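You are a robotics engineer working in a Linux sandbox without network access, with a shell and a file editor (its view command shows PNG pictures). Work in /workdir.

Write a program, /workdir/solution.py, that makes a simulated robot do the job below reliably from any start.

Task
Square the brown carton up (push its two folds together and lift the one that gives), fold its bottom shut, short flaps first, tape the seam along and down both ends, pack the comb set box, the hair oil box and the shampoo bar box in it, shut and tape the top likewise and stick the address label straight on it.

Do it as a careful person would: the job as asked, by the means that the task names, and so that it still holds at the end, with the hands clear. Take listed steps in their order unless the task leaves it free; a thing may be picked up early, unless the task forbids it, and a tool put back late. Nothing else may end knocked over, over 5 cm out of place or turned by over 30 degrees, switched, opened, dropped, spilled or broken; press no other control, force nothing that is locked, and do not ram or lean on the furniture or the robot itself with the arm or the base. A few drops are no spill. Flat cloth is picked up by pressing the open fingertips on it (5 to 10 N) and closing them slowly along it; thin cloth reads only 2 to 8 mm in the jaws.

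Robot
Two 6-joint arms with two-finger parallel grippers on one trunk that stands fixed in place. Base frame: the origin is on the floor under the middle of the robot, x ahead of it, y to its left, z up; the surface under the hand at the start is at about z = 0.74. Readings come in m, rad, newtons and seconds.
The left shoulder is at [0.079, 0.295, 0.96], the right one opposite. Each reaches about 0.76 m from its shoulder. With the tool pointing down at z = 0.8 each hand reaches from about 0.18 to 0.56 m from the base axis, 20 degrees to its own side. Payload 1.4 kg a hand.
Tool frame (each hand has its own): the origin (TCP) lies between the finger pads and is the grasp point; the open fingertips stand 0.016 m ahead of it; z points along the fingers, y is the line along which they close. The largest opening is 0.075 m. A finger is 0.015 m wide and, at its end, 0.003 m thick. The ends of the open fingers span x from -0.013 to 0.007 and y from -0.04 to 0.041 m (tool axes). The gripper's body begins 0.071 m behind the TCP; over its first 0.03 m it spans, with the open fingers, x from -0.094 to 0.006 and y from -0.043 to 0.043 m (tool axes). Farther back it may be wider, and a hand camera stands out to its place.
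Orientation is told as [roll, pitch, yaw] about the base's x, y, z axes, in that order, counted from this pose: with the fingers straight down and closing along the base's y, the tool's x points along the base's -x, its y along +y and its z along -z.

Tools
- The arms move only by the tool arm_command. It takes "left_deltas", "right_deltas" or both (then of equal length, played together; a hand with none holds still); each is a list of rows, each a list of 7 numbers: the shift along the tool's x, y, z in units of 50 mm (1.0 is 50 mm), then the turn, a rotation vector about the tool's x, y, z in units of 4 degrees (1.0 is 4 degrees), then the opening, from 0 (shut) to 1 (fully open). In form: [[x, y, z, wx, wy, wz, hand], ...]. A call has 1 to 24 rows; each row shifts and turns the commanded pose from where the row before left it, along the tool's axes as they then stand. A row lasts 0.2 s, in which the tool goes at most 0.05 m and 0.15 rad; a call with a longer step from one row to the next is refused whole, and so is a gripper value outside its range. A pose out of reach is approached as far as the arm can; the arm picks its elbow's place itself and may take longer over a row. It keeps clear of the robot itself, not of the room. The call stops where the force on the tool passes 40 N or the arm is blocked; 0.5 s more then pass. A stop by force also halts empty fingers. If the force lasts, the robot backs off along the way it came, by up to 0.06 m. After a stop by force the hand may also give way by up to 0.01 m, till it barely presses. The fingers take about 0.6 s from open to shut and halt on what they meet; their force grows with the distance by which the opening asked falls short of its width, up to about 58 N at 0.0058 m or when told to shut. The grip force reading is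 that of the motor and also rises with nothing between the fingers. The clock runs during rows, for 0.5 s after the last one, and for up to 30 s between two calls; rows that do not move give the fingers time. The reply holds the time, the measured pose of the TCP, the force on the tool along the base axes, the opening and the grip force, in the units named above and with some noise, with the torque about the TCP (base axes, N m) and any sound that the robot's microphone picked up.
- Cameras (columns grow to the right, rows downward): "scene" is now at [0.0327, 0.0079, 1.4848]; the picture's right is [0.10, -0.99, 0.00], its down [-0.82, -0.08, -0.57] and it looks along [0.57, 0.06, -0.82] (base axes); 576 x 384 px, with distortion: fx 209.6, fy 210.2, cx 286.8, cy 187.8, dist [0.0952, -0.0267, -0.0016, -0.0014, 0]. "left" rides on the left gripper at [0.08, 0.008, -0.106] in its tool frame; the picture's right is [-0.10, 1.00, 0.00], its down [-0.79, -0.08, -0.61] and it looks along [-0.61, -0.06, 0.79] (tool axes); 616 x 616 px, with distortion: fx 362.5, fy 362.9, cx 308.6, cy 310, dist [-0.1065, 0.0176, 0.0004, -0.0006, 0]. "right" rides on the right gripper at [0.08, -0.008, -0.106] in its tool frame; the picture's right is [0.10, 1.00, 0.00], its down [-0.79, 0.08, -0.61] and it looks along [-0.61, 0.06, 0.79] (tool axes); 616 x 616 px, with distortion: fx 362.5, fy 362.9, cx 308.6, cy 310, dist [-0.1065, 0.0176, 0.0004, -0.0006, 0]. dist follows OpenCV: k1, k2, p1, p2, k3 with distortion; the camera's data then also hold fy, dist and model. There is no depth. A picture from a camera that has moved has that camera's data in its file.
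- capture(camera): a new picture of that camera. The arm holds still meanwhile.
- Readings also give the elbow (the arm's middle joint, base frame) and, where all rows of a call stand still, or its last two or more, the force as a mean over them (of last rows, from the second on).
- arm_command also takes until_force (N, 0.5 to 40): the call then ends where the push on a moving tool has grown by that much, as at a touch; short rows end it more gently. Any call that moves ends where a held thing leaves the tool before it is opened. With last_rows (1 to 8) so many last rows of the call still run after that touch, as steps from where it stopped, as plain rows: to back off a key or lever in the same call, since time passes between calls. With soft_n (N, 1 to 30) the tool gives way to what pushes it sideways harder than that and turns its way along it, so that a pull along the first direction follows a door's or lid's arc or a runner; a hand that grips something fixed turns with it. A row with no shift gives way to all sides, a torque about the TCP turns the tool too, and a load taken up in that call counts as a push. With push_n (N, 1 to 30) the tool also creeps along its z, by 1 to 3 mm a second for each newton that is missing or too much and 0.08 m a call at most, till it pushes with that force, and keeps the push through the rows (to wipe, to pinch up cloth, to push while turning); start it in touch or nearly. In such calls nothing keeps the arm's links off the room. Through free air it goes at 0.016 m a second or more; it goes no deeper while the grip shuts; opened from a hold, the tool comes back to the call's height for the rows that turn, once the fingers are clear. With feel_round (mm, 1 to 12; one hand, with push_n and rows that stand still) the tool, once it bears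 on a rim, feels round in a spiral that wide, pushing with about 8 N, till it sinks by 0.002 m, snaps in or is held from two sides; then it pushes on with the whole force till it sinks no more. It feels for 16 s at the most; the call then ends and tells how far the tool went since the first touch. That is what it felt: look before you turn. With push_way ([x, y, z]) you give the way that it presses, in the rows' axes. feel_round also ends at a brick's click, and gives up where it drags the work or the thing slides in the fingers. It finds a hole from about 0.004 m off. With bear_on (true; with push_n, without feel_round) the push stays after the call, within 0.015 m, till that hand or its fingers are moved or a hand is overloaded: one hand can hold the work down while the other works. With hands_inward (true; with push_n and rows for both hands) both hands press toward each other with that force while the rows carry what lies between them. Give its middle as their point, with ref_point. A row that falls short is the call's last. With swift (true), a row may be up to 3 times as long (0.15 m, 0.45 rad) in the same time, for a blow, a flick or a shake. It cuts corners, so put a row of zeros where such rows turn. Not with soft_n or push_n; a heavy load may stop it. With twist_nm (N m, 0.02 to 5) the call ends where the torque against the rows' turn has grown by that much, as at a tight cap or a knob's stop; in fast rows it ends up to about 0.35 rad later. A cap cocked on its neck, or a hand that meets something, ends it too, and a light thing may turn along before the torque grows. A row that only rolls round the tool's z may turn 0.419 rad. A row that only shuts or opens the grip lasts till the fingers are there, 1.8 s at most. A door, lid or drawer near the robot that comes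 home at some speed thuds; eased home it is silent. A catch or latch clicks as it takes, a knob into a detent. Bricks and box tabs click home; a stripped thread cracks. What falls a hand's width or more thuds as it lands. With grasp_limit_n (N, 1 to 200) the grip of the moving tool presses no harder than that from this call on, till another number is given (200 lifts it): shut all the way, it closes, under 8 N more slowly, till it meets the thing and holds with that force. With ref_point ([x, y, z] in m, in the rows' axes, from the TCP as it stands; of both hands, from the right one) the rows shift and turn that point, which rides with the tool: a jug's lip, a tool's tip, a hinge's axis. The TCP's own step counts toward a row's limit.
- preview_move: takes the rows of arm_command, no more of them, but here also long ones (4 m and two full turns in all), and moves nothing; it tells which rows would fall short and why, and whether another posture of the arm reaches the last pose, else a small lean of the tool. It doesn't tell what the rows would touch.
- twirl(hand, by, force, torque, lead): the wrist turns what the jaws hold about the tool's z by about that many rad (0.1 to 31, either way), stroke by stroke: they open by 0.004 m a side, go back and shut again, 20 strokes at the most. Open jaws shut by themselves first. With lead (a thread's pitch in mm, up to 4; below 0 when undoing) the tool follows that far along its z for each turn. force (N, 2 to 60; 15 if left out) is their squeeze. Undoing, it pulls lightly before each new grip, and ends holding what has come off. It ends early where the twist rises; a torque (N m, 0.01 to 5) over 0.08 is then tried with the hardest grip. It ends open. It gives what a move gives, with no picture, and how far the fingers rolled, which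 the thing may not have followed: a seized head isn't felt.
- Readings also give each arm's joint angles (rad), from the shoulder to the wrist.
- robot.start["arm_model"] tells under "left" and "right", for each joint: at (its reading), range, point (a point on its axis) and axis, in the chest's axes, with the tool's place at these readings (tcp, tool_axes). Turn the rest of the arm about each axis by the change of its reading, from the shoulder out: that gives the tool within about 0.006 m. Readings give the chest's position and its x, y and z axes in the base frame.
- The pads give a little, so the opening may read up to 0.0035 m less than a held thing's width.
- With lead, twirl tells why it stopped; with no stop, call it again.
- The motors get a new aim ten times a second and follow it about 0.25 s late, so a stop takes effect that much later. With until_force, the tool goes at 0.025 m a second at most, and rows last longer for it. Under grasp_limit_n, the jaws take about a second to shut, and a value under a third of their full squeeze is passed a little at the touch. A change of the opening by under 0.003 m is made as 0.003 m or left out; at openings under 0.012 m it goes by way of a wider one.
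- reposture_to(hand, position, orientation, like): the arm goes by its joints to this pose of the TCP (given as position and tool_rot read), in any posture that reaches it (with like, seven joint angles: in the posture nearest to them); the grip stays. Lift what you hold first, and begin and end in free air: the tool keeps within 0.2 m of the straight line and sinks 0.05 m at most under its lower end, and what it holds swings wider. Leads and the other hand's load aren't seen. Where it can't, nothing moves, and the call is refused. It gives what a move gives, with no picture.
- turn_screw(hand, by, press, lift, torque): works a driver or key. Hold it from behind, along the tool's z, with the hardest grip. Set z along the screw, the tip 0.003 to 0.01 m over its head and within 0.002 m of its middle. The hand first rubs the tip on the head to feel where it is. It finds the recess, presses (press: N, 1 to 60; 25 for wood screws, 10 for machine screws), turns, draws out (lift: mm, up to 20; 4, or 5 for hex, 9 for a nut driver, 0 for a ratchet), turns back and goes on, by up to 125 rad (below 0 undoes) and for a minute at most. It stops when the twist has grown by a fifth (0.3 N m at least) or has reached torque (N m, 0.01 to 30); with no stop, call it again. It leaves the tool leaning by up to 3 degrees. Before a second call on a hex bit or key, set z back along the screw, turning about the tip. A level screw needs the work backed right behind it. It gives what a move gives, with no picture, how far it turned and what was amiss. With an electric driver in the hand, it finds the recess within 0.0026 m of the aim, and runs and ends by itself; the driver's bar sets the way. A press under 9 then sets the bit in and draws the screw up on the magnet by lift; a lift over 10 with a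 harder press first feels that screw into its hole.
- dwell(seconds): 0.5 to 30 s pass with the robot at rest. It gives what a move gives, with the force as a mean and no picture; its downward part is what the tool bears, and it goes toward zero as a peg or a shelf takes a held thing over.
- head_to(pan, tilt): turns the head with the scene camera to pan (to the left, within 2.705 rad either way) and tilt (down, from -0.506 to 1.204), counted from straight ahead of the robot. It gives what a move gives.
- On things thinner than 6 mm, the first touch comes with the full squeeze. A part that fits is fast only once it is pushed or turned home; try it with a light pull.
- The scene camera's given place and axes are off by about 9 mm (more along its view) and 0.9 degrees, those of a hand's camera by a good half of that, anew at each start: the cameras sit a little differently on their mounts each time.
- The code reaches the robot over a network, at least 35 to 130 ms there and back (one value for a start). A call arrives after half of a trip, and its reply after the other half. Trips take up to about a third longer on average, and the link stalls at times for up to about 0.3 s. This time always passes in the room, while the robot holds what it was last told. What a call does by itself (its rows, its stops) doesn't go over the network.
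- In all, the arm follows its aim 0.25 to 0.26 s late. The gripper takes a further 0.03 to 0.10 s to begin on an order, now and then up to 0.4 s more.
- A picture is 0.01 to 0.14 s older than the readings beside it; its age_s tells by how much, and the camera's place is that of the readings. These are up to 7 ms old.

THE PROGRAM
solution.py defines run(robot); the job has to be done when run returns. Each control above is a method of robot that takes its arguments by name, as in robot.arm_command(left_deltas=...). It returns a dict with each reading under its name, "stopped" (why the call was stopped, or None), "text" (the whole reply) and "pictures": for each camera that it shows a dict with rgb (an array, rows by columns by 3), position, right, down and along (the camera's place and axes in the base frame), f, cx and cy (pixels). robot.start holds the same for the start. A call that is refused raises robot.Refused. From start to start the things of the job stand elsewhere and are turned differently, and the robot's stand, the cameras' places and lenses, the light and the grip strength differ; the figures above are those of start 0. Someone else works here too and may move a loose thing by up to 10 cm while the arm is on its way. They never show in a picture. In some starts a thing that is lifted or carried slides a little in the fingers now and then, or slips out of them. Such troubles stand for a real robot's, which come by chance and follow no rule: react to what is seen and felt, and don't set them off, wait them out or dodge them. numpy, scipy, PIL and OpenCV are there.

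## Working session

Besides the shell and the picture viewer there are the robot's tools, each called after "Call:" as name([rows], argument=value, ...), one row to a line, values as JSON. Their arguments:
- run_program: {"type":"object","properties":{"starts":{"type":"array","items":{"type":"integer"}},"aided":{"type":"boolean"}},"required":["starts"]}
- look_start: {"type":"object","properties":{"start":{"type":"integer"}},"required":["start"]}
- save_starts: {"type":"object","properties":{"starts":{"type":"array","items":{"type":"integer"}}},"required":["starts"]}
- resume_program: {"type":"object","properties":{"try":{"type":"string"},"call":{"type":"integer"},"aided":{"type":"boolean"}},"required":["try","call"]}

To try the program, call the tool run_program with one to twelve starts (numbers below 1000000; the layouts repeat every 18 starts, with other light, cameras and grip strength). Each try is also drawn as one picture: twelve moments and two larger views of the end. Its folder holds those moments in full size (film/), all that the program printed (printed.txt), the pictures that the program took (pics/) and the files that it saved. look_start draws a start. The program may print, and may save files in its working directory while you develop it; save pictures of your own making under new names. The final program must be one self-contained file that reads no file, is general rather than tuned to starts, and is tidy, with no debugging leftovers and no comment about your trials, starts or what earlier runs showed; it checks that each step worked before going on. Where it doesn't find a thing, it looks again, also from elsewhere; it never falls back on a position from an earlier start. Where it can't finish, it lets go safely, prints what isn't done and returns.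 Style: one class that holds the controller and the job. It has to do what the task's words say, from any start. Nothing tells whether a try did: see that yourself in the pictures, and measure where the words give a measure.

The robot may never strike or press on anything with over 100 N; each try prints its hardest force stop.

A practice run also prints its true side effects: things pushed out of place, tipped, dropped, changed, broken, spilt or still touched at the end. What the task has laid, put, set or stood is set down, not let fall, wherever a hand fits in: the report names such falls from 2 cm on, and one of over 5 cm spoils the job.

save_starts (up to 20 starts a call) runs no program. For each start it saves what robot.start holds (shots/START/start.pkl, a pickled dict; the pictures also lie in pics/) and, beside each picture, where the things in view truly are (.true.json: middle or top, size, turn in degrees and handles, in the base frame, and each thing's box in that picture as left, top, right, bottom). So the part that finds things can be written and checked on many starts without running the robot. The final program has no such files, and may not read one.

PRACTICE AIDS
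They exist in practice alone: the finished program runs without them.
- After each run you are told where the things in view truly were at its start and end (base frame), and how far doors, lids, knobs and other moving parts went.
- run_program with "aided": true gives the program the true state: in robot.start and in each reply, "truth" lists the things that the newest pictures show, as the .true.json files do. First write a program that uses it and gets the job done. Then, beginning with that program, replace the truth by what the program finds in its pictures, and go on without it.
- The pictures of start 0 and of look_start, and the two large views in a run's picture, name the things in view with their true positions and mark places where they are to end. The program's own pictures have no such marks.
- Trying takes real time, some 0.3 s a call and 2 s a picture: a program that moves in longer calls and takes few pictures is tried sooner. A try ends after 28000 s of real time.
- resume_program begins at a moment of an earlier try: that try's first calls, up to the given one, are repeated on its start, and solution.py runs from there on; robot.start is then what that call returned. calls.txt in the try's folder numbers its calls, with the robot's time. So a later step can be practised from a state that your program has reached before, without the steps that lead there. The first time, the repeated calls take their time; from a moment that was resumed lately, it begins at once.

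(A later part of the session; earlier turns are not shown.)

```bash
cd /workdir && ls && wc -c src/*.py
```

```text
b.sh
build.sh
dev.py
exp
l.sh
lib.py
old
p.sh
pics
runs
shots
solution.py
src
start0
steps.py
tmp
v.sh
11570 src/00_head.py
12297 src/10_motion.py
 3999 src/15_travel.py
 7406 src/20_calib.py
14719 src/25_things.py
 4005 src/30_survey.py
 4749 src/35_look.py
 5789 src/38_plan.py
10293 src/40_square.py
 4436 src/45_flaps.py
 5546 src/50_tape.py
 5786 src/55_pack.py
 7042 src/60_job.py
97637 total
```

```bash
cd /workdir && cat src/00_head.py src/10_motion.py src/15_travel.py
```

```text
"""Square up, fold, tape, pack and label a brown carton with two arms.

The robot first calibrates its arms and cameras against each other. It knows each thing as a set of boxes, whose
outline it fits to the pictures. Every step is rehearsed on that model, to choose where and how it can be done.
"""
import contextlib
import copy
import functools
import itertools

import cv2
import numpy as np
from scipy.ndimage import binary_dilation, binary_fill_holes
from scipy.sparse import coo_matrix
from scipy.sparse.csgraph import connected_components
from scipy.spatial.transform import Rotation

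X, Y, Z = np.eye(3)
CORNERS = np.array(list(itertools.product((-0.5, 0.5), repeat=3)))
TABLE = 0.74
MAP, CELL = ((-0.15, 1.0), (-0.85, 0.85)), 0.004

# The robot.
HANDS = ("left", "right")
CAMERAS = HANDS + ("scene",)
SIDE = {"left": 1.0, "right": -1.0}
TOOL_DOWN = np.diag([-1.0, 1.0, -1.0])
FULL_OPENING = 0.075
TIP = np.array([-0.002, 0.0, 0.016])
JOINT_LOW = np.array([-2.583, -1.536, 0.035, -1.536, 0.035, -2.059])
JOINT_HIGH = np.array([3.019, 2.059, 3.054, 1.536, 3.107, 2.059])
JOINT_FLEX = np.array([0, 0.0012, 0, 0.0075, 0.016, 0.016])
JOINT_STIFFNESS = np.array([80.0, 80.0, 80.0, 10.0, 10.0, 10.0])
JOINT_FRICTION = np.array([0.004, 0.010, 0.010, 0.007, 0.007, 0.006])
TRUNK = ((-.07, 0, .43), (.46, .86, .866))

# Balls (x, y, z, radius) that fill the arm: a finger, from its pad; the hand, in the tool's frame; the wrist motor.
FINGER_BALLS = np.array([(-.002, .003, .011, .005), (-.008, .007, -.008, .008), (-.030, .007, -.016, .007),
                         (-.006, .011, -.032, .012), (-.055, .012, -.038, .011), (-.005, .014, -.058, .015),
                         (-.045, .014, -.060, .016), (-.080, .014, -.060, .016)])
HAND_BALLS = np.array([(-.062, 0, -.104, .038), (-.026, 0, -.104, .038), (-.044, 0, -.125, .036),
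                       (-.044, 0, -.170, .034), (.035, 0, -.122, .012), (.083, 0, -.118, .021)])
WRIST_BALLS = np.array([(.045, 0, .031), (.080, 0, .033), (.050, .045, .032)])

# How far the true robot may differ from its readings: joint offsets, arm base, camera shift and camera turn.
ARM_SPREAD = [0.01, 0.012, 0.015, 0.04, 0.03, 0.04] + [0.015] * 3 + [0.004, 0.004, 0.008] + [0.006] * 3
ERROR_SPREAD = np.array(ARM_SPREAD * 2 + [0.007, 0.007, 0.012] + [0.01] * 3)

# Joint angles (degrees, the same for both arms) that show the table from all sides, high above the things on it.
REST = (0, -17, 103, 79, 90, 0)
SURVEY = ((12, -36, 154, 27, 67, 59), (-13, -39, 124, 66, 40, 66), (14, 2, 118, 36, 86, 109),
          (30, -13, 88, 72, 75, 79), (23, 24, 95, 54, 87, 64), (42, -8, 117, 60, 106, 30),
          (25, 25, 88, 62, 88, 1), (39, -6, 146, -12, 101, -86), (6, 11, 108, 44, 76, -60),
          (22, 25, 87, 64, 89, -87), (17, 13, 86, 51, 77, -90), (20, -24, 97, 72, 95, -67))

# Places of the left wrist (the right one's are mirrored) from which the hands watch the work.
LOOKOUTS = ((0.22, 0.32, 1.2), (0.33, 0.22, 1.27), (0.30, 0.36, 1.12))

# Colours as (log red/green, log blue/green), counted from the table's.
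COLOURS = {"table": [(0, 0)], "grey": [(-.05, .17)], "brown": [(.165, -.16)], "pink": [(.2, .21)],
           "orange": [(.29, -.42), (.37, -.7), (.42, -1.0)], "yellow": [(.12, -.55), (.19, -.9), (.26, -1.3)],
           "teal": [(-.35, .15), (-.8, .17)], "red": [(.7, .05), (1.1, .03)]}
LOOKS = {"carton": ("brown",), "comb set box": ("teal",), "hair oil box": ("orange",), "shampoo bar box": ("pink",),
         "label": ("white",), "gun": ("red", "orange")}

# The things. The carton's length lies along its seam; its flaps count near, left, far, right.
LENGTH, WIDTH, HEIGHT, FLAP, BOARD = 0.240, 0.170, 0.101, 0.0845, 0.004
ANGLES = {"corner": 6, "near": 7, "left": 8, "far": 9, "right": 10}
BOXES = {"comb set box": (.048, .150, .026), "hair oil box": (.042, .125, .040), "shampoo bar box": (.054, .078, .032)}
LABEL = (.114, .076, .001)
FEEDER = ((.026, 0, -.0378), (.118, .120, .0745))
ROLL, ROLLER, HANDLE = np.array([(.039, .009, .0305), (.142, -.053, .029), (-.087, -.018, .034)])
GUN_BALLS = np.array([(x, y, z, .013) for x, y in ((.142, -.053), (.125, -.03)) for z in (.012, .042)]
                     + [(.038 + .03 * np.cos(a), .008 + .03 * np.sin(a), .027, .028) for a in np.arange(6) * np.pi / 3]
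                     + [(x, -.018, .029, .016) for x in (-.05, -.08, -.11, -.14)])
ON_TABLE = np.array([.01, .01, 0, 0, 0, 5])
LEAFLET = (.420, .285, 18)
GUN_WEIGHT, GUN_CENTRE = 4.2, np.array([.03, -.005, .027])

# The job. A crease springs back to a part of the angle at which it was held; boxes go to the far wall (1), the near
# wall (-1) or between the two; the fingertips reach so deep below a box's top.
SPRING, CLAMP = 0.675, 5.0
WALL = {"comb set box": 1, "hair oil box": -1, "shampoo bar box": 0}
DEPTH = {"comb set box": 0.017, "hair oil box": 0.017, "shampoo bar box": 0.012}
MOST_STRAIN, TRIES = 8.0, 5
STATIONS = {"squaring": (0.47, -0.04, 0), "upside down": (0.42, -0.06, 12),
            "taping": (0.415, -0.075, 48), "turning": (0.41, -0.05, 5), "packing": (0.42, -0.04, 5),
            "upright": (0.44, -0.11, 13), "gun": (0.47, -0.42, 66)}
CHANGING = ("aim", "opening", "push", "load", "carried", "working_point", "held", "grasp", "things", "stance", "touched")


def unit(v):
    v = np.asarray(v, float)
    return v / np.linalg.norm(v)


def rot(axis, degrees):
    return cv2.Rodrigues(unit(axis) * np.radians(degrees))[0]


def pose(position=(0, 0, 0), rotation=np.eye(3)):
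    frame = np.eye(4)
    frame[:3, :3] = rotation
    frame[:3, 3] = position
    return frame


def on_table(x, y, yaw):
    return pose((x, y, TABLE), rot(Z, yaw))


def yaw_of(frame):
    return np.degrees(np.arctan2(frame[1, 0], frame[0, 0]))


def wrapped(degrees, period=360):
    return (degrees + period / 2) % period - period / 2


def inverse(frame):
    return pose(-frame[:3, :3].T @ frame[:3, 3], frame[:3, :3].T)


def apply(frame, points):
    return np.asarray(points, float) @ frame[:3, :3].T + frame[:3, 3]


def shifted(frame, shift):
    return pose(frame[:3, 3] + np.asarray(shift, float), frame[:3, :3])


def turn_between(a, b):
    """Rotation vector, in the axes of frame a, that turns it into frame b."""
    return Rotation.from_matrix(a[:3, :3].T @ b[:3, :3]).as_rotvec()


def blend(a, b, t):
    return pose(a[:3, 3] + t * (b[:3, 3] - a[:3, 3]), a[:3, :3] @ cv2.Rodrigues(turn_between(a, b) * t)[0])


def tool_axes(fingers, camera_side):
    """Tool rotation with z along `fingers` and x (the camera's side) towards `camera_side`."""
    z = unit(fingers)
    x = unit(np.asarray(camera_side, float) - z * np.dot(z, camera_side))
    return np.column_stack([x, np.cross(z, x), z])


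def down(yaw=0.0, lean=0.0):
    """Fingers down, turned by yaw, their tips leaning away from the camera's side by lean (degrees)."""
    return rot(Z, yaw) @ rot(Y, -lean) @ TOOL_DOWN


def tip_at(point, rotation):
    """Tool pose that puts the fingertips at a point."""
    return pose(np.asarray(point, float) - rotation @ TIP, rotation)


def touch(frame, point, rotation, force=(0, 0, 0), finger=0):
    """Waypoint with the fingertips at a point of a frame, exerting a force; finger ±1 means one open finger's tip."""
    return frame @ tip_at(point, rotation) @ pose(-0.0385 * finger * Y), frame[:3, :3] @ force


def solids(boxes):
    """Frames and sizes of a list of boxes, as two arrays."""
    return np.array([b[0] for b in boxes]).reshape(-1, 4, 4), np.array([b[1] for b in boxes], float).reshape(-1, 3)


def distances(points, frames, sizes):
    """Distance of each point from each box (negative inside)."""
    beyond = np.abs(np.einsum("mji,nmj->nmi", frames[:, :3, :3], points[:, None] - frames[:, :3, 3])) - sizes / 2
    return np.linalg.norm(np.maximum(beyond, 0), axis=2) + np.minimum(beyond.max(axis=2), 0)


def first_hit(origin, lines, frames, sizes):
    """How far each line runs from its origin before it meets one of the boxes."""
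    start = np.einsum("mji,...mj->...mi", frames[:, :3, :3], origin[..., None, :] - frames[:, :3, 3])
    along = (lines @ frames[:, :3, :3]).transpose(1, 0, 2) + 1e-12
    a, b = (-sizes / 2 - start) / along, (sizes / 2 - start) / along
    enter, leave = np.minimum(a, b).max(2), np.maximum(a, b).min(2)
    return np.where((enter <= leave) & (enter > 0), enter, np.inf).min(1, initial=np.inf)


def edge_points(sizes, step):
    """Points along the edges of boxes: the box of each, its place in that box and the edge's direction."""
    found = []
    for index, size in enumerate(sizes):
        for axis in np.flatnonzero(size > 0.008):
            count = int(size[axis] / step) + 1
            grid = [(np.arange(count) + 0.5) / count - 0.5 if i == axis else (-0.5, 0.5) for i in range(3)]
            found += [(index, *(size * p), axis) for p in itertools.product(*grid)]
    found = np.array(found)
    return found[:, 0].astype(int), found[:, 1:4], np.eye(3)[found[:, 4].astype(int)]


def placed(frames, points):
    """Each point moved by its own frame."""
    return np.einsum("nij,nj->ni", frames[:, :3, :3], points) + frames[:, :3, 3]


def newton_step(residuals, x, nudge=1e-4):
    """One Gauss-Newton step towards the least squares of a function."""
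    here = residuals(x)
    slopes = np.column_stack([(residuals(x + nudge * e) - here) / nudge for e in np.eye(len(x))])
    return -np.linalg.solve(slopes.T @ slopes, slopes.T @ here)


def minimise(cost, start, low, high, enough=-np.inf, finest=0.03):
    """Pattern search within bounds; cost(x, best) may give up as soon as it is past the best so far."""
    chance, x, best, stride = np.random.default_rng(0), start, cost(start, np.inf), 0.32
    while stride > finest and best > enough:
        before, axes = best, np.eye(len(x))
        for way in np.vstack([axes, -axes, chance.normal(size=(2 * len(x), len(x))) / 2]):
            trial = np.clip(x + stride * (high - low) * way, low, high)
            value = cost(trial, best) if best > enough and np.any(trial != x) else best
            if value < best:
                x, best = trial, value
        if before - best < 0.02 * abs(before) + 0.01:
            stride /= 2
    return x, best


class Failed(Exception):
    """A step of the job could not be done."""


class CartonPacker:
    def __init__(self, robot):
        self.robot = robot
        self.state = robot.start
        self.chest = np.array(self.state["chest position"], float)
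        self.command = {h: self.reading(h) for h in HANDS}
        self.aim = dict(self.command)
        self.opening = {h: self.width(h) for h in HANDS}
        self.push = {h: np.zeros(3) for h in HANDS}
        self.drag = {h: np.zeros(6) for h in HANDS}
        self.errors = self.split_errors(np.zeros(len(ERROR_SPREAD)))
        self.mount = {h: inverse(self.command[h]) @ self.given_frame(self.state["pictures"][h]) for h in HANDS}
        self.table_colour = {}
        self.working_point = {h: TIP for h in HANDS}
        self.load = {h: (0.0, TIP) for h in HANDS}
        self.carried = {h: np.zeros((0, 4)) for h in HANDS}
        self.things = {}
        self.colours = dict(LOOKS)
        self.fixtures = {}
        self.table_corner = None
        self.stance = "lying"
        self.held = {h: None for h in HANDS}
        self.grasp = {h: np.eye(4) for h in HANDS}
        self.gun_home = None
        self.sounds = ""
        self.spot = None
        self.creased = set()
        self.leeway, self.astray = 0.012, set()
        self.touched = ()
        self.rehearsing = False
        self.strains, self.tolerated = {}, np.inf

    # ------------------------------------------------------------------ kinematics

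    def reading(self, hand):
        turn = Rotation.from_euler("xyz", self.state[hand + "_tool_rot"]).as_matrix()
        return pose(self.state[hand + "_position"], turn @ TOOL_DOWN)

    def force(self, hand):
        return np.array(self.state[hand + "_contact_force"], float)

    def width(self, hand):
        return self.state[hand + "_gripper_width"]

    def links(self, hand, q):
        """Tool pose for joint angles, with a point and the axis of every joint."""
        side = SIDE[hand]
        offsets = ((0.06, 0.3 * side, 0), (0.02, 0, 0), (0, 0, 0.264), (-0.06, 0, 0.245), (0, 0, -0.074), (0, 0, 0))
        local_axes = (-side * Z, Y, Y, Y, side * X, side * Z)
        point, turn, points, axes = self.chest, np.eye(3), [], []
        for offset, axis, angle in zip(offsets, local_axes, q - (0, 0, 0, np.pi, np.pi / 2, 0)):
            point = point + turn @ offset
            points.append(point)
            axes.append(turn @ axis)
            turn = turn @ cv2.Rodrigues(axis * angle)[0]
        turn = turn @ TOOL_DOWN
        return pose(point + turn @ (0.044, 0, 0.1663), turn), np.array(points), np.array(axes)

    def joints_for(self, hand, frame):
        """Joint angles for a tool pose and their least distance from a limit (negative: out of reach)."""
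        side = SIDE[hand]
        wrist = apply(frame, (-0.044, 0, -0.1663)) - self.chest - (0.06, 0.3 * side, 0)
        azimuth = np.arctan2(wrist[1], wrist[0])
        c, s = np.cos(azimuth), np.sin(azimuth)
        m = np.array([[c, s, 0], [-s, c, 0], [0, 0, 1]]) @ frame[:3, :3] @ TOOL_DOWN
        pitch = np.pi + np.arctan2(m[0, 2], m[2, 2])
        if pitch > 1.7 * np.pi:
            pitch -= 2 * np.pi
        sway = -np.arcsin(np.clip(m[1, 2], -1, 1))
        roll = np.arctan2(m[1, 0], m[1, 1])
        out = np.hypot(wrist[0], wrist[1]) - 0.02 - 0.074 * np.sin(pitch)
        up = wrist[2] - 0.074 * np.cos(pitch)
        upper, fore = 0.264, np.hypot(0.245, 0.06)
        cosine = (out ** 2 + up ** 2 - upper ** 2 - fore ** 2) / (2 * upper * fore)
        bend = np.arccos(np.clip(cosine, -1, 1))
        shoulder = np.arctan2(out, up) - np.arctan2(fore * np.sin(bend), upper + fore * np.cos(bend))
        elbow = bend + np.arctan2(0.06, 0.245)
        q = np.array([-side * azimuth, shoulder, elbow, pitch - shoulder - elbow, np.pi / 2 + side * sway, side * roll])
        margin = min(np.min(q - JOINT_LOW), np.min(JOINT_HIGH - q), 4 * (0.985 - cosine))
        return q, margin

    def torques(self, hand, q, *loads):
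        """Joint torques from forces, each given with its point of attack in the tool's frame."""
        frame, points, axes = self.links(hand, q)
        return np.sum(axes * sum(np.cross(apply(frame, at) - points, force) for force, at in loads), axis=1)

    def sag(self, hand, q):
        """How far the weight of the hand and its load bends each joint beyond its reading."""
        weight, centre = self.load[hand]
        return JOINT_FLEX * self.torques(hand, q, (-11.0 * Z, (-0.04, 0, -0.13)), (-weight * Z, centre))

    def true_pose(self, hand, q, errors=None):
        errors = self.errors[hand] if errors is None else errors
        return shifted(self.links(hand, q + errors[:6] + self.sag(hand, q))[0], errors[6:9])

    def motor_angles(self, hand, frame):
        """Joint readings at which the tool truly has this pose."""
        q = self.joints_for(hand, shifted(frame, -self.errors[hand][6:9]))[0]
        return q - self.errors[hand][:6] - self.sag(hand, q)

    def tool(self, hand):
        return self.true_pose(hand, self.joints_for(hand, self.reading(hand))[0])

    def reach(self, hand, frames):
        """The least margin to the joints' limits over these tool poses."""
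        worst = np.inf
        for frame in frames:
            q, margin = self.joints_for(hand, shifted(frame, -self.errors[hand][6:9]))
            q = q - self.errors[hand][:6]
            worst = min(worst, margin, np.min(q - JOINT_LOW), np.min(JOINT_HIGH - q))
        return worst

    def balls(self, hand, frame, opening, loaded=True):
        """Centres and radii of balls that fill an arm, from the fingertips to the upper arm."""
        q = self.joints_for(hand, frame)[0]
        _, points, axes = self.links(hand, q)
        finger = FINGER_BALLS + (0, max(opening, BOXES.get(self.held[hand], (0,))[0]) / 2, 0, 0)
        on_tool = np.vstack([finger, finger * (1, -1, 1, 1), HAND_BALLS] + [self.carried[hand]] * loaded)
        shoulder, elbow, fore, wrist = points[1:5]
        motor = wrist + np.outer(WRIST_BALLS[:, 0], SIDE[hand] * axes[4]) + np.outer(WRIST_BALLS[:, 1], unit(fore - wrist))
        arm = np.vstack([np.linspace(fore, elbow, 6), np.linspace(elbow, shoulder, 6)[1:4]])
        radii = np.r_[on_tool[:, 3], WRIST_BALLS[:, 2], .042, .032, .03, .032, .04, .045, .04, .04, .04]
        return np.vstack([apply(frame, on_tool[:, :3]), motor, arm]), radii

    def body_gap(self, hand, frame, arm):
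        """Spare room between an arm's balls and the trunk, the head's column and the arm's own foot.

        The robot also minds that room itself, at the pose that it takes itself to have.
        """
        def gap(centres, radii):
            trunk = distances(centres, *solids([(pose(TRUNK[0]), TRUNK[1])]))[:, 0]
            column = np.hypot(centres[:, 0] + 0.04, centres[:, 1]) - 0.025
            from_foot = centres - (0.06, 0.3 * SIDE[hand], 0.965)
            foot = np.linalg.norm(np.c_[from_foot[:, :2], np.maximum(from_foot[:, 2], 0)], axis=1) - 0.055
            return np.min((np.minimum.reduce([trunk, column, foot]) - radii)[:-8])

        if gap(*arm) > 0.06:
            return gap(*arm) - self.leeway
        return min(gap(*arm), gap(*self.balls(hand, self.commanded(hand, frame), self.opening[hand], False)) - self.leeway)

    @staticmethod
    def gap_between(one, other):
        return np.min(np.linalg.norm(one[0][:, None] - other[0], axis=2) - one[1][:, None] - other[1])

    # ------------------------------------------------------------------ motion

    def call(self, name, **arguments):
        if self.rehearsing:
            return self.state
        reply = getattr(self.robot, name)(**arguments)
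        self.sounds += "".join(line for line in reply["text"].splitlines() if line.startswith("heard"))
        if "time_s" in reply:
            self.state = reply
        return reply

    def check(self, condition, complaint):
        if not (condition or self.rehearsing):
            raise Failed(complaint)

    def wait(self, seconds):
        self.call("dwell", seconds=seconds)

    def grip(self, hand, opening, force=200):
        """Work the fingers alone, and wait till they are there."""
        self.opening[hand] = opening
        self.call("arm_command", **{hand + "_deltas": [[0] * 6 + [opening / FULL_OPENING]]}, grasp_limit_n=force)

    def both(self, path, speed=1.0):
        """Move both hands, each along the path that a function gives for its side."""
        self.move(path(SIDE["left"]), path(SIDE["right"]), speed)

    def move(self, left=None, right=None, speed=1.0):
        """Lead the hands through waypoints.

        A waypoint is a tool pose, an opening (m), a force for the fingertips to exert (N), or a tuple of these.
        """
        paths = {h: p if isinstance(p, list) else [p] for h, p in zip(HANDS, (left, right)) if p is not None}
        rows = {h: [] for h in paths}
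        at = {h: (self.opening[h], self.push[h], self.aim[h]) for h in paths}
        for i in range(max(map(len, paths.values()))):
            goals, count = {h: list(at[h]) for h in paths}, 1
            for h, path in paths.items():
                entry = path[min(i, len(path) - 1)]
                for part in entry if isinstance(entry, tuple) else (entry,):
                    goals[h][np.ndim(part)] = part
                size = max(np.linalg.norm(goals[h][2][:3, 3] - at[h][2][:3, 3]) / 0.035,
                           np.linalg.norm(turn_between(at[h][2], goals[h][2])) / 0.11)
                size += np.linalg.norm(goals[h][1] - at[h][1]) / 6
                count = max(count, int(np.ceil(size / (2.5 if self.rehearsing else speed) - 1e-6)))
            for h in paths:
                for t in np.arange(1, count + 1) / count:
                    rows[h].append((goals[h][0], at[h][1] + t * (goals[h][1] - at[h][1]), blend(at[h][2], goals[h][2], t)))
            at = goals
        (self.judge if self.rehearsing else self.play)(rows)

    def play(self, rows):
        """Send rows of (opening, force, pose)."""
        for first in range(0, len(next(iter(rows.values()))), 24):
            deltas = {}
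            for h, listed in rows.items():
                deltas[h + "_deltas"] = []
                before = self.motor_angles(h, self.aim[h])
                for self.opening[h], self.push[h], self.aim[h] in listed[first:first + 24]:
                    q = self.motor_angles(h, self.aim[h])
                    self.drag[h] = np.clip(self.drag[h] + 2 * (q - before), -JOINT_FRICTION, JOINT_FRICTION)
                    deltas[h + "_deltas"].append(self.row(h, q))
                    before = q
            reply = self.call("arm_command", **deltas)
            if reply["stopped"] or "out of reach" in reply["text"]:
                for h in HANDS if reply["stopped"] else rows:
                    self.command[h], self.aim[h] = self.reading(h), self.tool(h)
                    self.drag[h], self.push[h] = np.zeros(6), np.zeros(3)
                self.astray = set() if reply["stopped"] else self.astray | set(rows)
                self.leeway += 0.003 * ("would meet" in reply["text"])
                raise Failed(f"the arms were stopped ({reply['stopped'] or 'out of reach'})")

    def pushing(self, hand, q):
        """The joint angles to command, for the soft joints to bear the load and exert the force at these."""
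        weight, centre = self.load[hand]
        return q + self.torques(hand, q, (self.push[hand], self.working_point[hand]), (weight * Z, centre)) / JOINT_STIFFNESS

    def row(self, hand, q):
        """The row that commands these joint readings, with allowance for friction and for the force to exert."""
        q = self.pushing(hand, q) + self.drag[hand]
        frame = self.links(hand, np.clip(q, JOINT_LOW + 0.002, JOINT_HIGH - 0.002))[0]
        shift = apply(inverse(self.command[hand]), frame[:3, 3])
        turn = turn_between(self.command[hand], frame)
        part = 1 / max(1.0, np.linalg.norm(shift) / 0.049, np.linalg.norm(turn) / 0.148)
        self.command[hand] = blend(self.command[hand], frame, part)
        opening = np.clip(self.opening[hand] / FULL_OPENING, 0, 1)
        return [float(v) for v in (*(part * shift / 0.05), *(part * np.degrees(turn) / 4), opening)]

    def commanded(self, hand, frame):
        """The pose that the robot takes itself to be told, for the tool to have this one."""
        return self.links(hand, self.pushing(hand, self.motor_angles(hand, frame)))[0]

    def follow(self, hand, path, slack, complaint, speed=1.0):
        """Lead a hand through waypoints, as long as it keeps up with them."""
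        for waypoint in path:
            self.move(**{hand: waypoint}, speed=speed)
            self.check(np.linalg.norm(self.miss(hand)) < slack, complaint)

    def miss(self, hand):
        """Where the working point is, counted from where it is meant to be."""
        return apply(self.tool(hand), self.working_point[hand]) - apply(self.aim[hand], self.working_point[hand])

    def settle(self, *hands, tolerance=0.0012):
        """In free air, take up what the joints' friction has left of the last motion."""
        for _ in range(4):
            off = [h for h in hands if np.linalg.norm(self.miss(h)) > tolerance]
            if self.rehearsing or not off:
                return
            deltas = {}
            for h in off:
                wanted = self.motor_angles(h, self.aim[h])
                lag = wanted - self.joints_for(h, self.reading(h))[0]
                self.drag[h] = np.clip(self.drag[h] + lag, -JOINT_FRICTION - 0.03, JOINT_FRICTION + 0.03)
                deltas[h + "_deltas"] = [self.row(h, wanted)]
            self.call("arm_command", **deltas)


    # ------------------------------------------------------------------ ways through free air

    def by_joints(self, hand, start, end):
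        """Tool poses on the way that turns every joint evenly, from one set of angles to another."""
        count = int(np.abs(start - end).max() / 0.095) + 1
        return (self.true_pose(hand, start + (end - start) * t) for t in np.arange(1, count + 1) / count)

    def way(self, hand, goal, opening):
        """Joint angles that lead to a goal clear of everything known, or None. A tree of ways grows from each end."""
        other, boxes, ends = HANDS[hand == "left"], self.surroundings(), (self.aim[hand], goal)
        other = self.balls(other, self.aim[other], self.opening[other])

        def gaps(frame):
            centres, radii = self.balls(hand, frame, opening)
            return np.r_[self.gap_between((centres, radii), other) - self.leeway, self.body_gap(hand, frame, (centres, radii)),
                         np.min(distances(centres, *boxes) - radii[:, None], axis=0)]

        def clear(frame):
            needed = [gap + 0.1 * max(0.02, np.linalg.norm(frame[:3, 3] - end[:3, 3])) - 0.005 for gap, end in zip(tight, ends)]
            return np.all(gaps(frame) > np.minimum(np.minimum(*needed), 0.022))

        def free(start, end):
            return all(map(clear, self.by_joints(hand, start, end)))

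        tight, chance = [gaps(end) for end in ends], np.random.default_rng(0)
        trees = [[[self.motor_angles(hand, end)]] for end in ends]
        for i in range(2500):
            branch = trees[i % 2][chance.integers(len(trees[i % 2]))]
            if i:
                stride = chance.choice((0.04, 0.1, 0.25))
                frame = self.true_pose(hand, branch[-1] + chance.normal(size=6) * stride * chance.integers(2))
                frame = shifted(frame, (chance.normal(size=3) + 0.7 * Z) * stride / 4)
                q = self.motor_angles(hand, frame)
                if self.reach(hand, [frame]) < 0.04 or not free(branch[-1], q):
                    continue
                branch = branch + [q]
                trees[i % 2].append(branch)
            facing = min(trees[1 - i % 2], key=lambda b: np.linalg.norm(b[-1] - branch[-1]))
            if free(branch[-1], facing[-1]):
                stops = (branch + facing[::-1])[::-1 if i % 2 else 1]
                for k in range(len(stops) - 2, 0, -1):
                    if free(stops[k - 1], stops[k + 1]):
                        del stops[k]
                return stops
        return None

    def travel(self, hand, goal, opening=None):
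        """Go to a pose through free air, with a short halt at each bend of the way."""
        opening = self.opening[hand] if opening is None else opening
        if self.rehearsing:
            return self.judge({hand: [(opening, 0 * Z, goal)]})
        for tries_left in range(0 if self.held[hand] else 2, -1, -1):
            narrow = min(opening, self.opening[hand])
            stops = self.way(hand, goal, narrow)
            self.check(stops, f"the {hand} arm finds no free way")
            legs = [list(self.by_joints(hand, start, end)) for start, end in zip(stops, stops[1:])]
            path = [frame for leg in legs for frame in leg + leg[-1:]][:-2]
            try:
                return self.move(**{hand: [(frame, narrow, 0 * Z) for frame in path] + [(goal, opening, 0 * Z)]}, speed=1.25)
            except Failed:
                if not tries_left:
                    raise

    def regain_command(self, hand):
        """A pose out of reach leaves the robot with a command that is not known; tell it the present one outright."""
        frame = self.command[hand]
        with contextlib.suppress(self.robot.Refused):
            self.call("reposture_to", hand=hand, position=frame[:3, 3].tolist(), like=self.state[hand + "_joint angles"],
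                      orientation=Rotation.from_matrix(frame[:3, :3] @ TOOL_DOWN).as_euler("xyz").tolist())
            self.astray.discard(hand)
```

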